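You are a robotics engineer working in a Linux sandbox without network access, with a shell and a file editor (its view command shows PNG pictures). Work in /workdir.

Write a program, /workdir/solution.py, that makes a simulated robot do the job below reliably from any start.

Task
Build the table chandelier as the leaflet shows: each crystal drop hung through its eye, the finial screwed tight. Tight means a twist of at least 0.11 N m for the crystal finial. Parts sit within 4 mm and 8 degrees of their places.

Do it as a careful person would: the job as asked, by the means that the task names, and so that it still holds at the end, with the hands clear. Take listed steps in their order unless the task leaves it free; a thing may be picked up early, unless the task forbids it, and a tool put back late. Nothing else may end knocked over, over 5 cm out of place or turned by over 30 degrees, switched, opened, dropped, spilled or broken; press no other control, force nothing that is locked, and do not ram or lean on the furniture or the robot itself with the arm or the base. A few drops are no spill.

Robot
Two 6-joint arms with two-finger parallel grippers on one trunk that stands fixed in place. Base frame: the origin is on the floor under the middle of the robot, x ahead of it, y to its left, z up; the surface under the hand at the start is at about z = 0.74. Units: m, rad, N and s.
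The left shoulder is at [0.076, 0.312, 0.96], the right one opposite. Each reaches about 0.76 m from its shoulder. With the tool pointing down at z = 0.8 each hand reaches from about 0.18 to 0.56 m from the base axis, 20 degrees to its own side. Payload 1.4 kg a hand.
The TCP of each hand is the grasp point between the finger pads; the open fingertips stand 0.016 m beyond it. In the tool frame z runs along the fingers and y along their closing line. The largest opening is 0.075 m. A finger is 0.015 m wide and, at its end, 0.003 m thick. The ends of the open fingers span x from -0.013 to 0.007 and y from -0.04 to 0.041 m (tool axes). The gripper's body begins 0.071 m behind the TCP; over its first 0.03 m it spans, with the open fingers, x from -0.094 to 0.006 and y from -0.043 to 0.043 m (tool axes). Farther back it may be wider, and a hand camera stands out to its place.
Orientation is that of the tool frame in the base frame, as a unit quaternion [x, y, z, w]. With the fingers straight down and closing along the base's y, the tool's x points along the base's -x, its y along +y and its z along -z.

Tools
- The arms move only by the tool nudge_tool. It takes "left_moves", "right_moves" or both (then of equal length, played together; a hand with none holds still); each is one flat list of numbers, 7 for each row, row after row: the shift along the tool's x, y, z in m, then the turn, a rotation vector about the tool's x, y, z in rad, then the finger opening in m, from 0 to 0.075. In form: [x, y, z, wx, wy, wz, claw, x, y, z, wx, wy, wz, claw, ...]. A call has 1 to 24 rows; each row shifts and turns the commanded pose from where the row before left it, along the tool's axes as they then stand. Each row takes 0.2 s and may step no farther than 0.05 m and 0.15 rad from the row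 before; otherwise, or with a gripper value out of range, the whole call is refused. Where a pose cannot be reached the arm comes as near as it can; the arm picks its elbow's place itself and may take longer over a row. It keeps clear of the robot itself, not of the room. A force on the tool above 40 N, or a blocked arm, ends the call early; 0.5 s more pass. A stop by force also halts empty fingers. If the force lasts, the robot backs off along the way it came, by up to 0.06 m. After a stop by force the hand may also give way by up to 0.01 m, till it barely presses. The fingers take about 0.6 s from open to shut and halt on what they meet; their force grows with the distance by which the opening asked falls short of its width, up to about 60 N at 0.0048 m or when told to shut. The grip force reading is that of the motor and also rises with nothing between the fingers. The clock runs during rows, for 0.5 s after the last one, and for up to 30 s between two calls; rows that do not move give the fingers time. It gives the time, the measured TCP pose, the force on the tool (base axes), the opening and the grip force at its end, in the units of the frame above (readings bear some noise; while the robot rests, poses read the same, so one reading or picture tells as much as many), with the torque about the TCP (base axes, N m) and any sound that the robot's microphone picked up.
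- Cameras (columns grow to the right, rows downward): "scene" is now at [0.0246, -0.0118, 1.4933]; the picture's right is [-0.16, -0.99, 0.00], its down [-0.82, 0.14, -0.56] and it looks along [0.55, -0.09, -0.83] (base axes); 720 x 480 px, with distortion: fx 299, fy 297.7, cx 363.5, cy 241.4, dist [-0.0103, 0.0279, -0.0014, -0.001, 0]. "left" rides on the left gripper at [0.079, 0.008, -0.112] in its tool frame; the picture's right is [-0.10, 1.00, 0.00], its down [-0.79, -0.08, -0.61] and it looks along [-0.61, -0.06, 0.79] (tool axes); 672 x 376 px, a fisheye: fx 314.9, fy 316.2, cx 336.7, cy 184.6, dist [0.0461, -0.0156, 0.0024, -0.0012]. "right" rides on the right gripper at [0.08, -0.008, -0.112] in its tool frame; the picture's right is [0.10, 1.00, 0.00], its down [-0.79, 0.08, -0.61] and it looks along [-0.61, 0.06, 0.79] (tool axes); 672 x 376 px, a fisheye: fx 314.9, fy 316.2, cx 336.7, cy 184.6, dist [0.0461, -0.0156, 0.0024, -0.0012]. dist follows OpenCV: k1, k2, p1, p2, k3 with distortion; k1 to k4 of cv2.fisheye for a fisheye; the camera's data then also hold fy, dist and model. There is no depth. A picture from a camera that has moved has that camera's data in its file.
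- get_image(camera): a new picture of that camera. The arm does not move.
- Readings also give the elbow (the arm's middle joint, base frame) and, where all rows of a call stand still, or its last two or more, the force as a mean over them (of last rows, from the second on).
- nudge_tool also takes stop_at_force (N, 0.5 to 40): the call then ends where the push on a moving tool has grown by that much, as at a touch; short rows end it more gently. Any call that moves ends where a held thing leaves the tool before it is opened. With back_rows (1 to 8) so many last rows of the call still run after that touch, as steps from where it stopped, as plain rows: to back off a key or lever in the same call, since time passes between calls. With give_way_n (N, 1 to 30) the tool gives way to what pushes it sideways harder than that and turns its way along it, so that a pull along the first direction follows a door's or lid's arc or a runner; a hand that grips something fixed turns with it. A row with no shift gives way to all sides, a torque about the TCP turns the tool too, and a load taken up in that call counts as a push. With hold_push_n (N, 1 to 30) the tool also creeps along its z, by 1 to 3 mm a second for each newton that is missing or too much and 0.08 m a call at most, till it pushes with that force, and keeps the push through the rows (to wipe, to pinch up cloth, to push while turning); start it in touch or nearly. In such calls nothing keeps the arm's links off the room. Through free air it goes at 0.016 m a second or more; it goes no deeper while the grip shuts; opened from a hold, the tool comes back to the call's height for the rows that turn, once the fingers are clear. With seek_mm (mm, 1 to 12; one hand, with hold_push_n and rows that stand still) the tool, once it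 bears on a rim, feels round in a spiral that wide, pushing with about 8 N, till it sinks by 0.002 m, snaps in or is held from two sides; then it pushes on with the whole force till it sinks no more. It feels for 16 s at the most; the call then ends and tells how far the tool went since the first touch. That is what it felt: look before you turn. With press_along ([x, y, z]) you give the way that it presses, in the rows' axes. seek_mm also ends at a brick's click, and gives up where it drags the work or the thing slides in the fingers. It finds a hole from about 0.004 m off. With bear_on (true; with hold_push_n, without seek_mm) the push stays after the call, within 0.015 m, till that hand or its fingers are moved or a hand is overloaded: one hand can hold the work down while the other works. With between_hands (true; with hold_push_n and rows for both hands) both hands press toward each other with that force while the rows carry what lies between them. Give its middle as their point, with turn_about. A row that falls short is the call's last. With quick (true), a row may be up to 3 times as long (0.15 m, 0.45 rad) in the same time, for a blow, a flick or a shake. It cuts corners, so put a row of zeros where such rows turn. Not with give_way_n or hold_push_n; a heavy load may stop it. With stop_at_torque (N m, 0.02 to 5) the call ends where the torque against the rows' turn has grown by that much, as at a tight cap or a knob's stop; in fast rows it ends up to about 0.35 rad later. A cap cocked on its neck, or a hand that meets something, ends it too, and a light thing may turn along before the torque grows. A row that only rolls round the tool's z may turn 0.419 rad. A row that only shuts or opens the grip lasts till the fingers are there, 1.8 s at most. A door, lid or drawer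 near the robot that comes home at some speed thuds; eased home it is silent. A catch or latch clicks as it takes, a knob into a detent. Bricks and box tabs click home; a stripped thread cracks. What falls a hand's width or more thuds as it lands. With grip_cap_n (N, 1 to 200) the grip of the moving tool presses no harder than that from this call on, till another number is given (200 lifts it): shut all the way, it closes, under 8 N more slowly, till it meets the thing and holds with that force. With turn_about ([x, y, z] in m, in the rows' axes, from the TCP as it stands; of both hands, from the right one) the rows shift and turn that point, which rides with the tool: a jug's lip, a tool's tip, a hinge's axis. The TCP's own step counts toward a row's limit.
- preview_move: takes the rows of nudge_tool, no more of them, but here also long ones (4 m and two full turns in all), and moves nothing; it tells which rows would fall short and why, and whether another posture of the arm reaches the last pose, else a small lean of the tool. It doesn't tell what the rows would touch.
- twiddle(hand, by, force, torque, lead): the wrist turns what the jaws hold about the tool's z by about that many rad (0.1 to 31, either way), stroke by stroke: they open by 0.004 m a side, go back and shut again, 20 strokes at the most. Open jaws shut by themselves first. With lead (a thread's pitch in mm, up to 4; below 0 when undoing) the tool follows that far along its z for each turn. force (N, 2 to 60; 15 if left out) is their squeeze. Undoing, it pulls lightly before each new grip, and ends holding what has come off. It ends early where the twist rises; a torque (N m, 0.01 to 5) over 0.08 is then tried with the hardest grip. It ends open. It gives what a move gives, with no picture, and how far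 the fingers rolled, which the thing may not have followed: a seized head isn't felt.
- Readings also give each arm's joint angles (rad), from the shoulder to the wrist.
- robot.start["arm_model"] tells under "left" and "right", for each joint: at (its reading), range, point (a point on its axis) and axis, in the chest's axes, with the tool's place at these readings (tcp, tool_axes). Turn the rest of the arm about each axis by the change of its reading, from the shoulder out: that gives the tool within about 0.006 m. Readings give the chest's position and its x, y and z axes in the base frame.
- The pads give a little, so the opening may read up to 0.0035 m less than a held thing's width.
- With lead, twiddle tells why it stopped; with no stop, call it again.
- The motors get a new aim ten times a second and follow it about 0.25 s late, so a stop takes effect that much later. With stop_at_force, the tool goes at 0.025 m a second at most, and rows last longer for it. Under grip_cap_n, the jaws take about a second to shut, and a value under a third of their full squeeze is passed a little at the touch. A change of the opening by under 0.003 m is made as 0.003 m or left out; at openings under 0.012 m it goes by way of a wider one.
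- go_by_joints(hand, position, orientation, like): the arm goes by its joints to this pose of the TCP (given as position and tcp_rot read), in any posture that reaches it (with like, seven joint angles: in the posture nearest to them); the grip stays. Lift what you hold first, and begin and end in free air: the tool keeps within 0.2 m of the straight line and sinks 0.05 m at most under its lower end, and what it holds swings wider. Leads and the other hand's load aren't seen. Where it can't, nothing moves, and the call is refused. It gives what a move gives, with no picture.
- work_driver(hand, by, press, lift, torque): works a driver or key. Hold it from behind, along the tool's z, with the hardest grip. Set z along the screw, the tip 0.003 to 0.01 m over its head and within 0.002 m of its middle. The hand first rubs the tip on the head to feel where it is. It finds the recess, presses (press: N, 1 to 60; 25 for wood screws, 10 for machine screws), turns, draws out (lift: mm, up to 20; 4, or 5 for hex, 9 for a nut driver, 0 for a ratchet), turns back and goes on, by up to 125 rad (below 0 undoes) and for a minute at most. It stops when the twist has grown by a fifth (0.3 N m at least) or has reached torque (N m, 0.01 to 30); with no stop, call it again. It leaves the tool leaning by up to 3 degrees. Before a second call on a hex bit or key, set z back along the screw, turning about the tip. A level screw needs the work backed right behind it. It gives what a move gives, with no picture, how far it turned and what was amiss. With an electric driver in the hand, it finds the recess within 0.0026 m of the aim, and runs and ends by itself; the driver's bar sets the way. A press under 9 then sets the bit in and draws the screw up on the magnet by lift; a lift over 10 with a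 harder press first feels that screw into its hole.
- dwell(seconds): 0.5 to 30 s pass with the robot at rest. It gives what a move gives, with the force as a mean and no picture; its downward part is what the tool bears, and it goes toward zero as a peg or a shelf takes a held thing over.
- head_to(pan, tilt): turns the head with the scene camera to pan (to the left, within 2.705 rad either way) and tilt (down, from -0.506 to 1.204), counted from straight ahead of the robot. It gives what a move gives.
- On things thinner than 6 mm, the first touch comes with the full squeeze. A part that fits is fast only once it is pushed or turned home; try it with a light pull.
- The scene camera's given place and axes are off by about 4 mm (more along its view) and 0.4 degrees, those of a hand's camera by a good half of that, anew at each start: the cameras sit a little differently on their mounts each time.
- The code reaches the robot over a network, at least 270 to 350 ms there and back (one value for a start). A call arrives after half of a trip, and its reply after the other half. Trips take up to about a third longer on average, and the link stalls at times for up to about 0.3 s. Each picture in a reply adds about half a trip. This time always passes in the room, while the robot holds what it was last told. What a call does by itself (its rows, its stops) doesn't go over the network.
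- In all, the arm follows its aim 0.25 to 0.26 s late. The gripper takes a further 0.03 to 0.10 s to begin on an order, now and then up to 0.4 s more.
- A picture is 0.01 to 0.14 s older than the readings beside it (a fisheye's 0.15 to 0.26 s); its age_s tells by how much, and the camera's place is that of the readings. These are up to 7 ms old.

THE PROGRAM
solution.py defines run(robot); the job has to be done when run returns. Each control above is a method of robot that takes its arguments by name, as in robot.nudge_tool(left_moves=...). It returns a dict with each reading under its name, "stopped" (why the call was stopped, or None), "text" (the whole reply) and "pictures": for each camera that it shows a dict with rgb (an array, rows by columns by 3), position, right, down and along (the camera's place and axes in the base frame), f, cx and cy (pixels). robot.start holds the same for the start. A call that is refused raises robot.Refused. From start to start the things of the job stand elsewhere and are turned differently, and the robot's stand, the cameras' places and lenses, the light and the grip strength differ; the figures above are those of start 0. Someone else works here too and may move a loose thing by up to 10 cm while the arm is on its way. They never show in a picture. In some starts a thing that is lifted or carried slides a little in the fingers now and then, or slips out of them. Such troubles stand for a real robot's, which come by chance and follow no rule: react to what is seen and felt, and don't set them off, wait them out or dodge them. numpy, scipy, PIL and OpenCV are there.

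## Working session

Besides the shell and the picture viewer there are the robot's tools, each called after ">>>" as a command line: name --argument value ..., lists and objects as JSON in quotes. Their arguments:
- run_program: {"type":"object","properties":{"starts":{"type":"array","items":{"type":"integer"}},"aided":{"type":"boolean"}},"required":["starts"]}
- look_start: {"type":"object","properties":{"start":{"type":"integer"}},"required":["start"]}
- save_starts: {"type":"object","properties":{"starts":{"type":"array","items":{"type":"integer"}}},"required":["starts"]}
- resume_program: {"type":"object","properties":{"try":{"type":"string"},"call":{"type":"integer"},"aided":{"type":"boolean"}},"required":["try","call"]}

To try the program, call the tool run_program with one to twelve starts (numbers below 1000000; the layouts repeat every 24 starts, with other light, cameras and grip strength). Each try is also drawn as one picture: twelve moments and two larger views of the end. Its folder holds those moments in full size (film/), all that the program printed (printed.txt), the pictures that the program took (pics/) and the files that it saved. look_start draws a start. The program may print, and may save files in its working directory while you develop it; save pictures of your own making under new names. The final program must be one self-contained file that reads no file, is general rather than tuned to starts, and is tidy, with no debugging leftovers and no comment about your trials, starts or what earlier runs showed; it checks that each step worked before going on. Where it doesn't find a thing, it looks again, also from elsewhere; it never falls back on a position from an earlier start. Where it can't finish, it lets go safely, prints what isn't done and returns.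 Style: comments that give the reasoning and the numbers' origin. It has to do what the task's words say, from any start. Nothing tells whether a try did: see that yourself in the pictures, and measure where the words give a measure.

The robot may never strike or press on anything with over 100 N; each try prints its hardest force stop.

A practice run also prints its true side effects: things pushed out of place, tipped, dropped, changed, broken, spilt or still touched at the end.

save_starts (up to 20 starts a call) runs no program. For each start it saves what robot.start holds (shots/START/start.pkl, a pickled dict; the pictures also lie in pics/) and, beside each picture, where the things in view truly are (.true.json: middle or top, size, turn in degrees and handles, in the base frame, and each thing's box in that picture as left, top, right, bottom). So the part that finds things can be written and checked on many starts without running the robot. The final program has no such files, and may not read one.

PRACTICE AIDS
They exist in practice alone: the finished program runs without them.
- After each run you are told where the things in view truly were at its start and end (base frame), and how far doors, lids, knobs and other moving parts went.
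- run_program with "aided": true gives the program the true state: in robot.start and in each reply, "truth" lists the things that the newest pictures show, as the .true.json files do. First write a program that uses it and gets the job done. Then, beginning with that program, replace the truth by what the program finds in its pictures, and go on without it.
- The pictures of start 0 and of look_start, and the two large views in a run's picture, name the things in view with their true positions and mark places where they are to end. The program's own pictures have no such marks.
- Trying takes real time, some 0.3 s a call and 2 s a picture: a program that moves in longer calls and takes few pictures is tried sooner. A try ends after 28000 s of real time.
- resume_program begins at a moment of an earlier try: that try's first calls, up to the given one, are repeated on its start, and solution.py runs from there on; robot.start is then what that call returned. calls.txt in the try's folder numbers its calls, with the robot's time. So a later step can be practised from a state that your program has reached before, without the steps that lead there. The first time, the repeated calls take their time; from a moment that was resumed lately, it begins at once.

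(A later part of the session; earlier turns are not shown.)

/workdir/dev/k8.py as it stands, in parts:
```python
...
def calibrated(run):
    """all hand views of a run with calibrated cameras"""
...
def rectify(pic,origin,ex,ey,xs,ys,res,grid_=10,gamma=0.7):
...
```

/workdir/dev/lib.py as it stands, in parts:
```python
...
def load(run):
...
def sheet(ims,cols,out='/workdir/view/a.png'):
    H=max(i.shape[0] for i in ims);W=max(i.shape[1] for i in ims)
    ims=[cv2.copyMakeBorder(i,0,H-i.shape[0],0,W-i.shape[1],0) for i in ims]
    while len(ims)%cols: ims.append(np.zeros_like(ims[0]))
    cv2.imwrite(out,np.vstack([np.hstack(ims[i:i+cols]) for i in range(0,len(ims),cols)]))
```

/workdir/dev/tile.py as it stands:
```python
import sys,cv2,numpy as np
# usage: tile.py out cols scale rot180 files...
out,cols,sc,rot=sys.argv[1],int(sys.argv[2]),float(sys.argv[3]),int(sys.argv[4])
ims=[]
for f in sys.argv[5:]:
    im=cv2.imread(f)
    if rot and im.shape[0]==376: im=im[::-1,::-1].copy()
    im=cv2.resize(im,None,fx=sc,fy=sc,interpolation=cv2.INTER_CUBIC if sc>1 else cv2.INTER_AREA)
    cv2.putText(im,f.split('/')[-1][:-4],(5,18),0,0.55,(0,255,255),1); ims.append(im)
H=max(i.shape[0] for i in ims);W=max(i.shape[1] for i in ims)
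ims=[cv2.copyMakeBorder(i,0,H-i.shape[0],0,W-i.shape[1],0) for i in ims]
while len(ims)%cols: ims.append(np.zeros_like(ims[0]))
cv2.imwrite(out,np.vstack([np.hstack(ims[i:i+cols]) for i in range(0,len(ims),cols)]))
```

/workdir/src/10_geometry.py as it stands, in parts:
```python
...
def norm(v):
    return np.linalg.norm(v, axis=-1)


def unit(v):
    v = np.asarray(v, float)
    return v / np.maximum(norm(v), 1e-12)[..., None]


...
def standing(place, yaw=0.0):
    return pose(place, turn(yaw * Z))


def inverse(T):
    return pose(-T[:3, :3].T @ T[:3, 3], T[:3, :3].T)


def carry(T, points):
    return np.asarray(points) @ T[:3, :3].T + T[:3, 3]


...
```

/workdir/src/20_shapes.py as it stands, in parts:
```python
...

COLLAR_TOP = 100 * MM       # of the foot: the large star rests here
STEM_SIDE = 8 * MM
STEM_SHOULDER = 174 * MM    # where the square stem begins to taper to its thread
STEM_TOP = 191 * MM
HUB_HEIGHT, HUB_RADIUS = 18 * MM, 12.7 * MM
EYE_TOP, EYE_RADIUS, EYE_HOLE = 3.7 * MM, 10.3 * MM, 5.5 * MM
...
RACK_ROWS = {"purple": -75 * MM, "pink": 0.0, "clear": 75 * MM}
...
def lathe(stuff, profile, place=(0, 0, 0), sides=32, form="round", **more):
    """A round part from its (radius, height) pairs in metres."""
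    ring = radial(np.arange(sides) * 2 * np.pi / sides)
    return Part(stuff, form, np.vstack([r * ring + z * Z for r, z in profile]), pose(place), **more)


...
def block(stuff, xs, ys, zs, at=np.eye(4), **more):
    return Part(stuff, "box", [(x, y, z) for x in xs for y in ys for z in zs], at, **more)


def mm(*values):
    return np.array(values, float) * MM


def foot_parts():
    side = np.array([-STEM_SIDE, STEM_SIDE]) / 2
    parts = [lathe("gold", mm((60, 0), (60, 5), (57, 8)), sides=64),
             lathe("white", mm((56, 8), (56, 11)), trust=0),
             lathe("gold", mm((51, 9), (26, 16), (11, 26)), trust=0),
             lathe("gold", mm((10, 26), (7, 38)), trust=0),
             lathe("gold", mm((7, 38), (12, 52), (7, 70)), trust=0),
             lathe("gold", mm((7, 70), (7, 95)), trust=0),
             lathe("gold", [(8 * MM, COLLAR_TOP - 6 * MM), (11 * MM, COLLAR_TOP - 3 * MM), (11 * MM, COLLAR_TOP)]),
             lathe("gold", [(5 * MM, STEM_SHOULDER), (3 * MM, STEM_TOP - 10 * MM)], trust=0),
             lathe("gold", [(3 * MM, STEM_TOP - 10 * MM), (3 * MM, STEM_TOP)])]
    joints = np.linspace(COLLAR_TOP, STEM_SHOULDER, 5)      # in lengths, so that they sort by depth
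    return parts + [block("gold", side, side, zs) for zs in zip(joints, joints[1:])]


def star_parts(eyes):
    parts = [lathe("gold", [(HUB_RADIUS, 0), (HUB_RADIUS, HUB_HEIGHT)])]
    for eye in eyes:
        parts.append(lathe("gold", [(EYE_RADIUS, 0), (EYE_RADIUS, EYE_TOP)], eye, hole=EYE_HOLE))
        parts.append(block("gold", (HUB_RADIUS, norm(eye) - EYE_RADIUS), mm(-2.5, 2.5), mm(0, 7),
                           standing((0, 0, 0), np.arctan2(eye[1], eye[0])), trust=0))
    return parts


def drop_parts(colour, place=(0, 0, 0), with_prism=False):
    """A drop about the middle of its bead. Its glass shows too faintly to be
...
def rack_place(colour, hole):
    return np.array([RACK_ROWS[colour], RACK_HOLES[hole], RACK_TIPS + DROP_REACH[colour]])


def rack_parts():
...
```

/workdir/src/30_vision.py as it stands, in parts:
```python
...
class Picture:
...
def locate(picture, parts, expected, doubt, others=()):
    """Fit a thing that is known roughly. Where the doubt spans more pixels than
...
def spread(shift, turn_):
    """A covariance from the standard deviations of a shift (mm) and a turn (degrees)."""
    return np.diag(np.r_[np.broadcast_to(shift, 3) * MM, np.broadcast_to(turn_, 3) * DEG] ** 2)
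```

View /workdir/view/a.png

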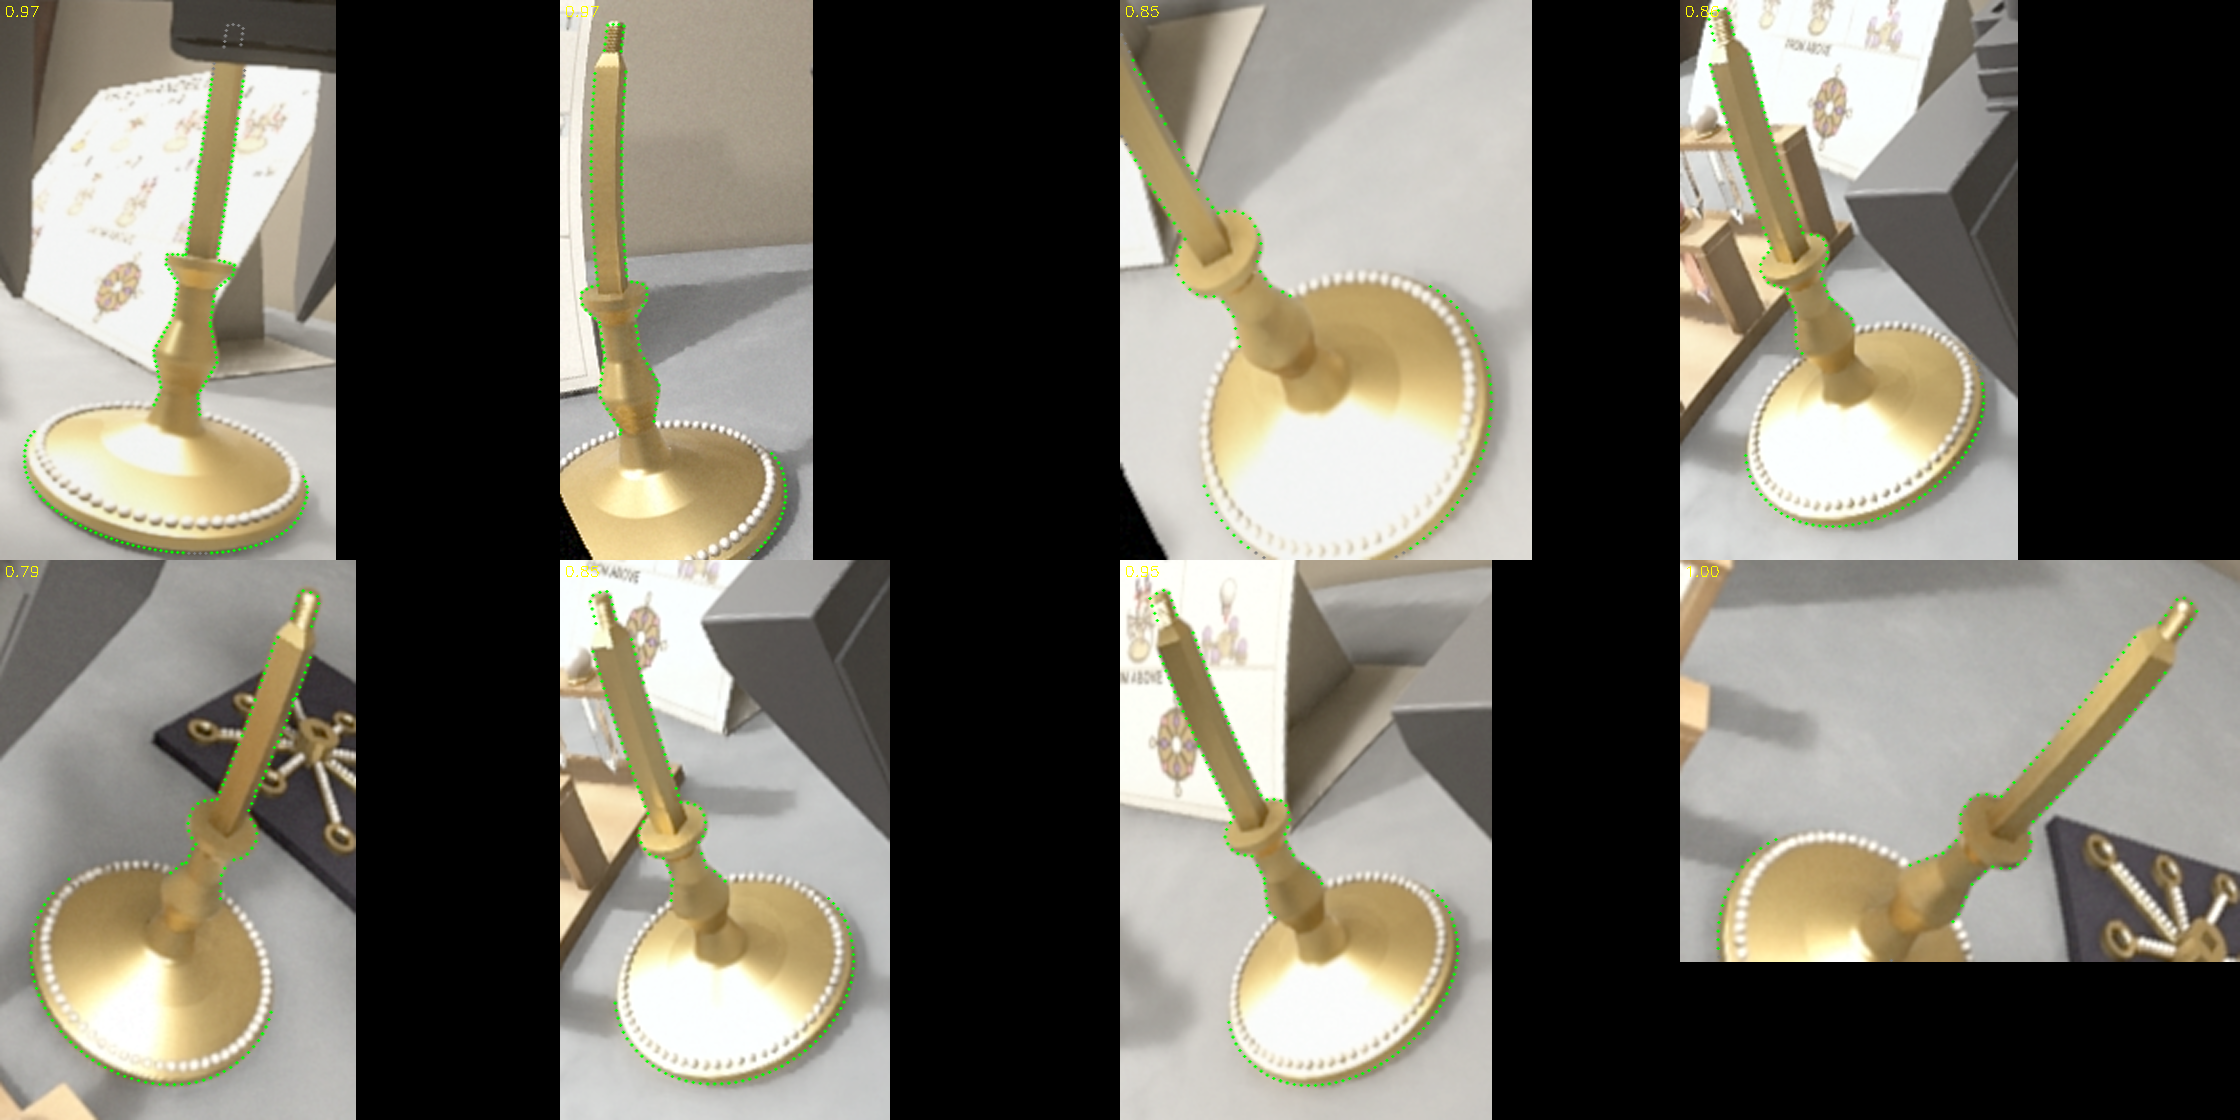

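```bash
cd /workdir && python - <<'EOF'
s=open('src/20_shapes.py').read()
a=s.index("def foot_parts"); b=s.index("def star_parts")
s=s[:a]+'''def foot_parts():
    side = np.array([-STEM_SIDE, STEM_SIDE]) / 2
    parts = [lathe("gold", mm((59.7, 0), (59.7, 5), (57, 8)), sides=64, trust=0.5),
             lathe("white", mm((56, 8), (56, 11)), trust=0),
             lathe("gold", mm((51, 9), (26, 15), (11.2, 23.5)), trust=0),
             lathe("gold", mm((11.2, 23.5), (7.5, 37.3))),
             lathe("gold", mm((7.5, 37.3), (13.2, 52.8), (7.6, 67.8))),
             lathe("gold", mm((7.6, 67.8), (7.5, 81.6))),
             lathe("gold", [mm(7.5, 81.6), mm(13.5, 88.6), (13.7 * MM, COLLAR_TOP)]),
             lathe("gold", [(STEM_SIDE / 2, STEM_SHOULDER), (THREAD_RADIUS, THREAD_START)], trust=0),
             lathe("gold", [(THREAD_RADIUS, THREAD_START), (THREAD_RADIUS, STEM_TOP)])]
    joints = np.linspace(COLLAR_TOP, STEM_SHOULDER, 5)      # in lengths, so that they sort by depth
    return parts + [block("gold", side, side, zs) for zs in zip(joints, joints[1:])]


'''+s[b:]
s=s.replace('''COLLAR_TOP = 100 * MM       # of the foot: the large star rests here
STEM_SIDE = 8 * MM
STEM_SHOULDER = 174 * MM    # where the square stem begins to taper to its thread
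STEM_TOP = 191 * MM
''','''COLLAR_TOP = 92.5 * MM      # of the foot: the large star rests here
STEM_SIDE = 9.7 * MM
STEM_SHOULDER = 172 * MM    # where the square stem begins to taper to its thread
THREAD_START, STEM_TOP, THREAD_RADIUS = 178 * MM, 188.2 * MM, 3.4 * MM
''')
open('src/20_shapes.py','w').write(s)
EOF
cat > dev/k10.py <<'EOF'
exec(open('/workdir/dev/k8.py').read().split("if __name__=='__main__':\n  ims")[0])
ims=[]
V,P,truth=calibrated('008_start9')
R=P['rack']; L=[]
for i,v in enumerate(V):
    if v['cam']!='left' or i<3 or i>72: continue
    pic=Picture(v['p'],v['camera']); f=locate(pic,rack_parts()+[p for c in RACK_ROWS for k in range(4) for p in drop_parts(c,rack_place(c,k))],R,spread(1,0.1))
    L.append((i,pic,f.pose,carry(inverse(f.pose),pic.eye)))
print([(l[0],(l[3]*1e3).round().tolist()) for l in L])
def rect(l,o,ex,ey,xs,ys,res=4):
    T=l[2]; return rectify(l[1],carry(T,mm(*o)),T[:3,:3]@ex,T[:3,:3]@ey,xs,ys,res,10)
low=sorted(L,key=lambda l:l[3][2]/abs(l[3][0]))[0]; top=sorted(L,key=lambda l:-l[3][2]/norm(l[3]))[0]; side=sorted(L,key=lambda l:-abs(l[3][1])/norm(l[3]))[0]
ims=[rect(low,(-75,0,0),-Y,Z,(-115,115),(-10,125)),rect(top,(0,0,10),-Y,X,(-115,115),(-110,110)),rect(side,(0,np.sign(side[3][1])*92,0),X,Z,(-115,115),(-10,125)),rect(top,(0,0,71),-Y,X,(-115,115),(-110,110))]
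sheet(ims,2)
EOF
python dev/k10.py
```

```text
[(37, [-135.0, -131.0, 346.0]), (38, [-316.0, 45.0, 187.0]), (39, [-154.0, -81.0, 244.0]), (40, [-197.0, 49.0, 297.0]), (41, [-81.0, 265.0, 183.0]), (42, [-107.0, 177.0, 335.0]), (43, [-109.0, 11.0, 278.0]), (44, [-271.0, 85.0, 275.0]), (45, [-202.0, -134.0, 255.0]), (46, [-195.0, 118.0, 300.0]), (47, [-32.0, 221.0, 313.0]), (48, [-135.0, 148.0, 278.0]), (49, [-182.0, -72.0, 254.0]), (50, [-125.0, -42.0, 256.0]), (51, [-77.0, 126.0, 279.0]), (52, [-62.0, 44.0, 273.0]), (53, [-150.0, 216.0, 283.0]), (54, [-229.0, 36.0, 290.0]), (55, [-261.0, 65.0, 283.0]), (56, [-220.0, -28.0, 269.0]), (57, [-88.0, -65.0, 376.0]), (58, [-228.0, -8.0, 229.0]), (59, [-134.0, 7.0, 285.0]), (60, [-172.0, 181.0, 261.0]), (61, [-31.0, 138.0, 230.0]), (62, [-126.0, 114.0, 335.0]), (63, [-81.0, 148.0, 271.0]), (64, [-204.0, 66.0, 330.0]), (65, [-119.0, -0.0, 289.0]), (66, [-188.0, -102.0, 326.0]), (67, [-139.0, 3.0, 312.0]), (68, [-108.0, -45.0, 294.0]), (69, [-73.0, -74.0, 277.0]), (70, [-241.0, -82.0, 223.0]), (71, [-70.0, 110.0, 265.0]), (72, [-222.0, 40.0, 250.0])]
```

View /workdir/view/a.png

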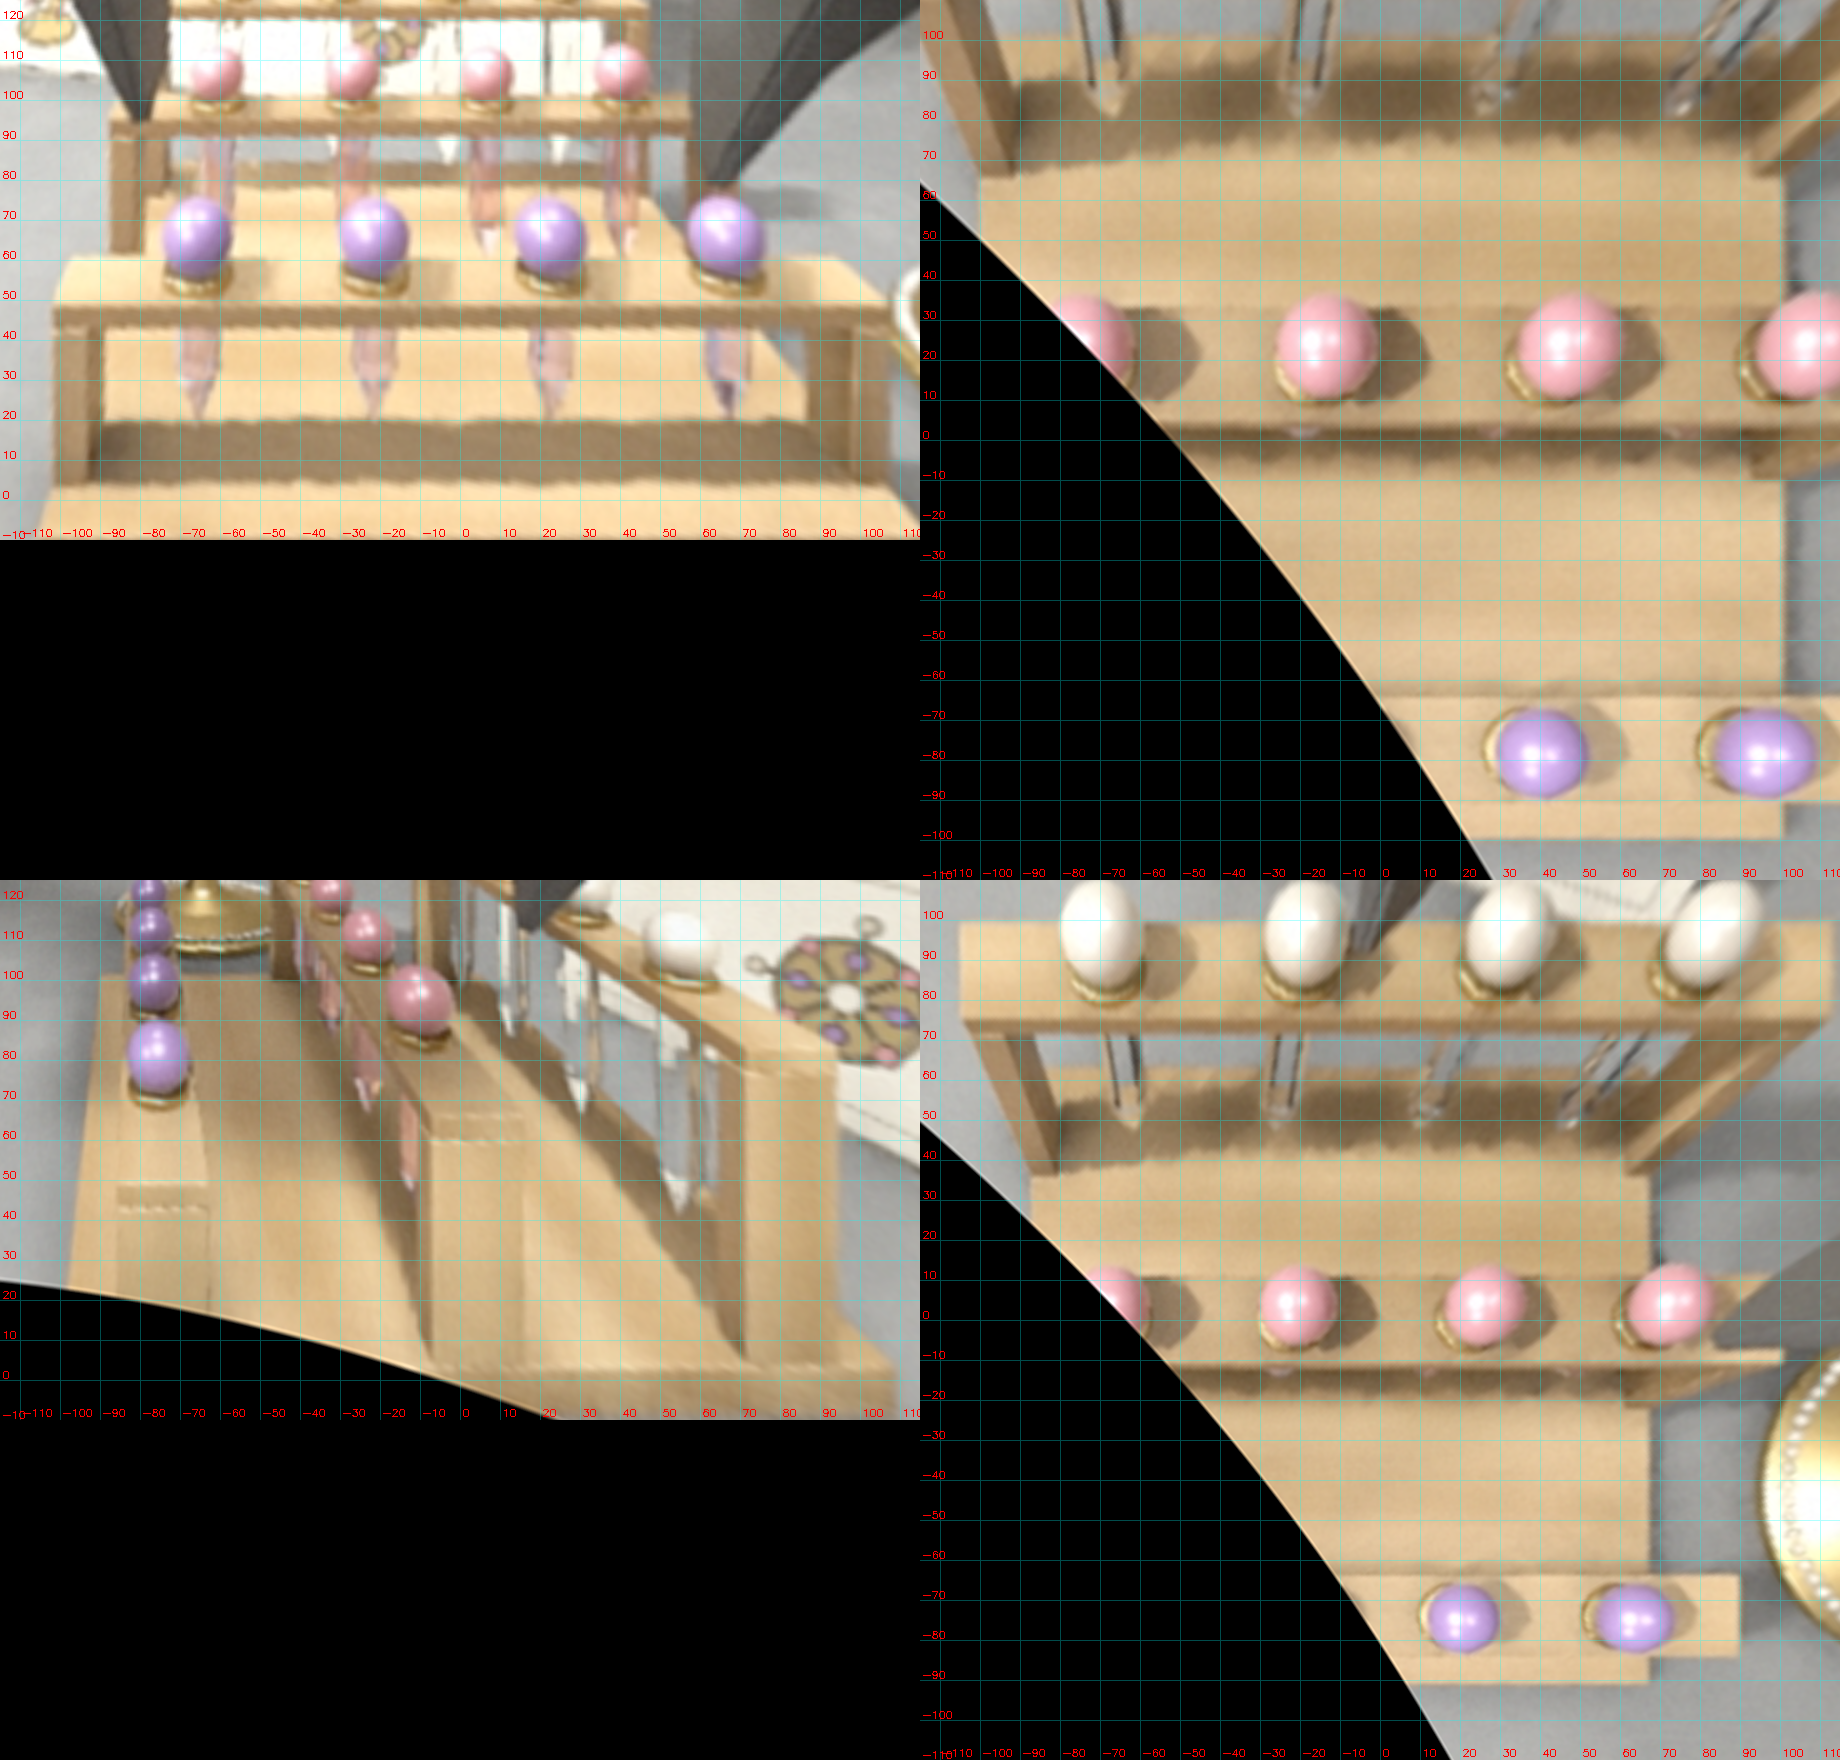

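```bash
cd /workdir && cat > dev/k11.py <<'EOF'
exec(open('/workdir/dev/k8.py').read().split("if __name__=='__main__':\n  ims")[0])
ims=[]
for run in ('008_start6','008_start9','008_start14'):
    V,P,truth=calibrated(run)
    R=P['rack']; L=[]
    for i,v in enumerate(V):
        if v['cam']!='left' or i<3 or i>72: continue
        pic=Picture(v['p'],v['camera']); e=carry(inverse(R),pic.eye)
        L.append((i,pic,R,e))
    l=sorted(L,key=lambda l:(l[3][2]-0.04)/abs(l[3][0]+0.075))[0]; pic=l[1]
    f=locate(pic,rack_parts()+[p for c in RACK_ROWS for k in range(4) for p in drop_parts(c,rack_place(c,k))],R,spread(1,0.1))
    o=carry(f.pose,rack_place('purple',1)); ims.append(rectify(pic,o,unit(np.cross(Z,pic.eye-o)),Z,(-20,20),(-55,15),8,5))
    sp=[t['centre'] for t in truth if 'spacer' in t['name']][0]
    v=V[-1]; pic=Picture(v['p'],v['camera']); o=np.r_[sp[:2],0.75]; print(pic.eye-o)
    ims.append(rectify(pic,o,unit(np.cross(Z,pic.eye-o)),Z,(-20,20),(-10,60),8,5))
sheet(ims,6)
EOF
python dev/k11.py; python dev/tile.py view/b.png 3 1.0 1 $(ls runs/008_start6/pics/*_right.png | tail -1) $(ls runs/008_start9/pics/*_right.png | tail -1) $(ls runs/008_start14/pics/*_right.png | tail -1) $(ls runs/006_start8/pics/*_right.png | sed -n '2,3p') $(ls runs/007_start19/pics/*_right.png | sed -n '2p')
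```

```text
[-0.12 -0.01  0.1 ]
[ 0.   -0.25  0.08]
[-0.12 -0.03  0.11]
```

View /workdir/view/a.png

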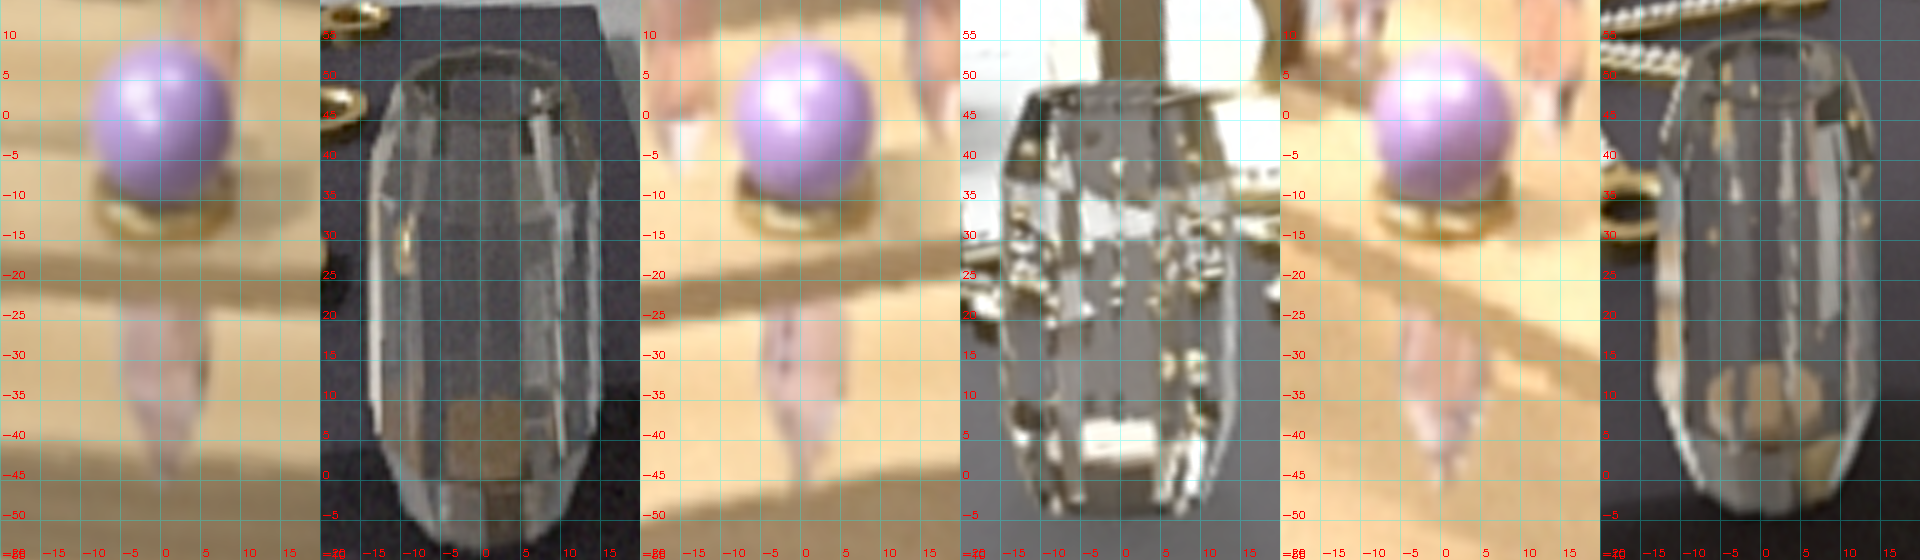

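View /workdir/view/b.png

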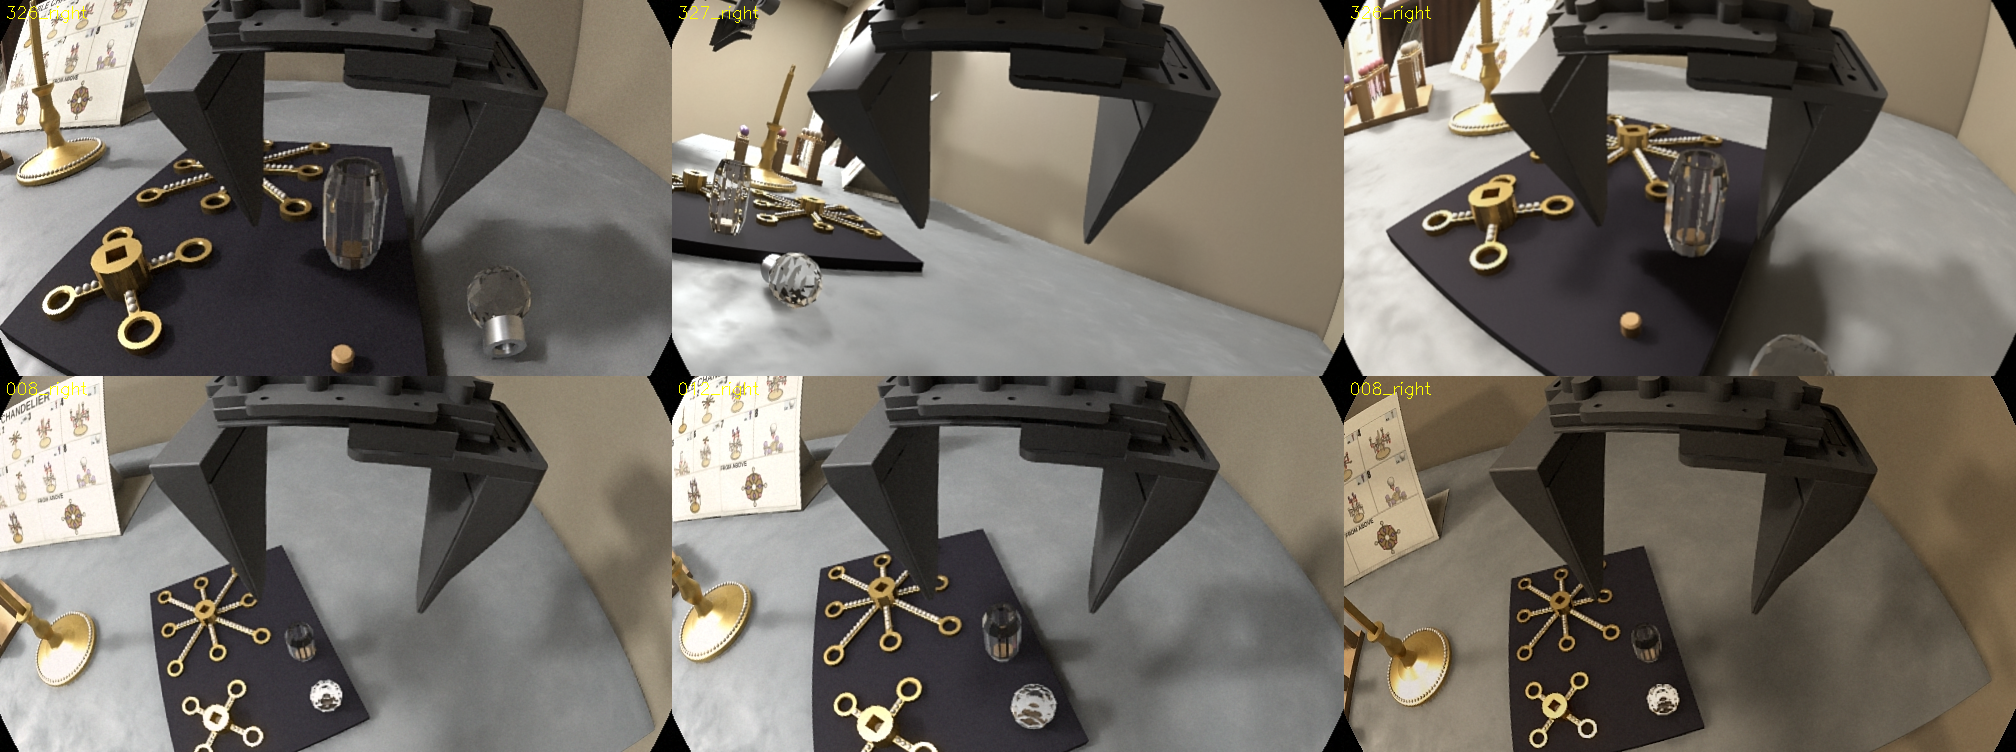

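```bash
cd /workdir && cat > dev/k12.py <<'EOF'
exec(open('/workdir/dev/k8.py').read().split("if __name__=='__main__':\n  ims")[0])
ims=[]
for k in range(24):
    st,V,truth=load(('006_start%d' if k<12 else '007_start%d')%k)
    pic=Picture([v for v in V if v['cam']=='scene'][0]['p'])
    im=rectify(pic,np.array([0,0,0.74]),-Y,X,(-550,650),(150,900),0.42,100)
    px=lambda x,y:(int((-y*1e3+550)*0.42),int((900-x*1e3)*0.42))
    cv2.circle(im,px(0.06,-0.3),int(400*0.42),(0,0,255),1); cv2.circle(im,px(0.06,0.3),int(500*0.42),(0,255,0),1)
    cv2.putText(im,str(k),(40,20),0,0.7,(0,255,255),2); ims.append(im)
sheet(ims,4)
V,P,truth=calibrated('008_start6'); M=P['large']@standing((0,0,0),np.pi/4); ims=[]
L=sorted([v for v in V[2:37] if v['cam']=='right'],key=lambda v:-unit(v['camera'][:3,3]-M[:3,3])[2])
for v in L[:2]: ims.append(rectify(Picture(v['p'],v['camera']),M[:3,3],-M[:3,1],M[:3,0],(-110,150),(-220,120),2.5,10))
sheet(ims,2,'view/b.png')
EOF
python dev/k12.py
```

```text
(no output)
```

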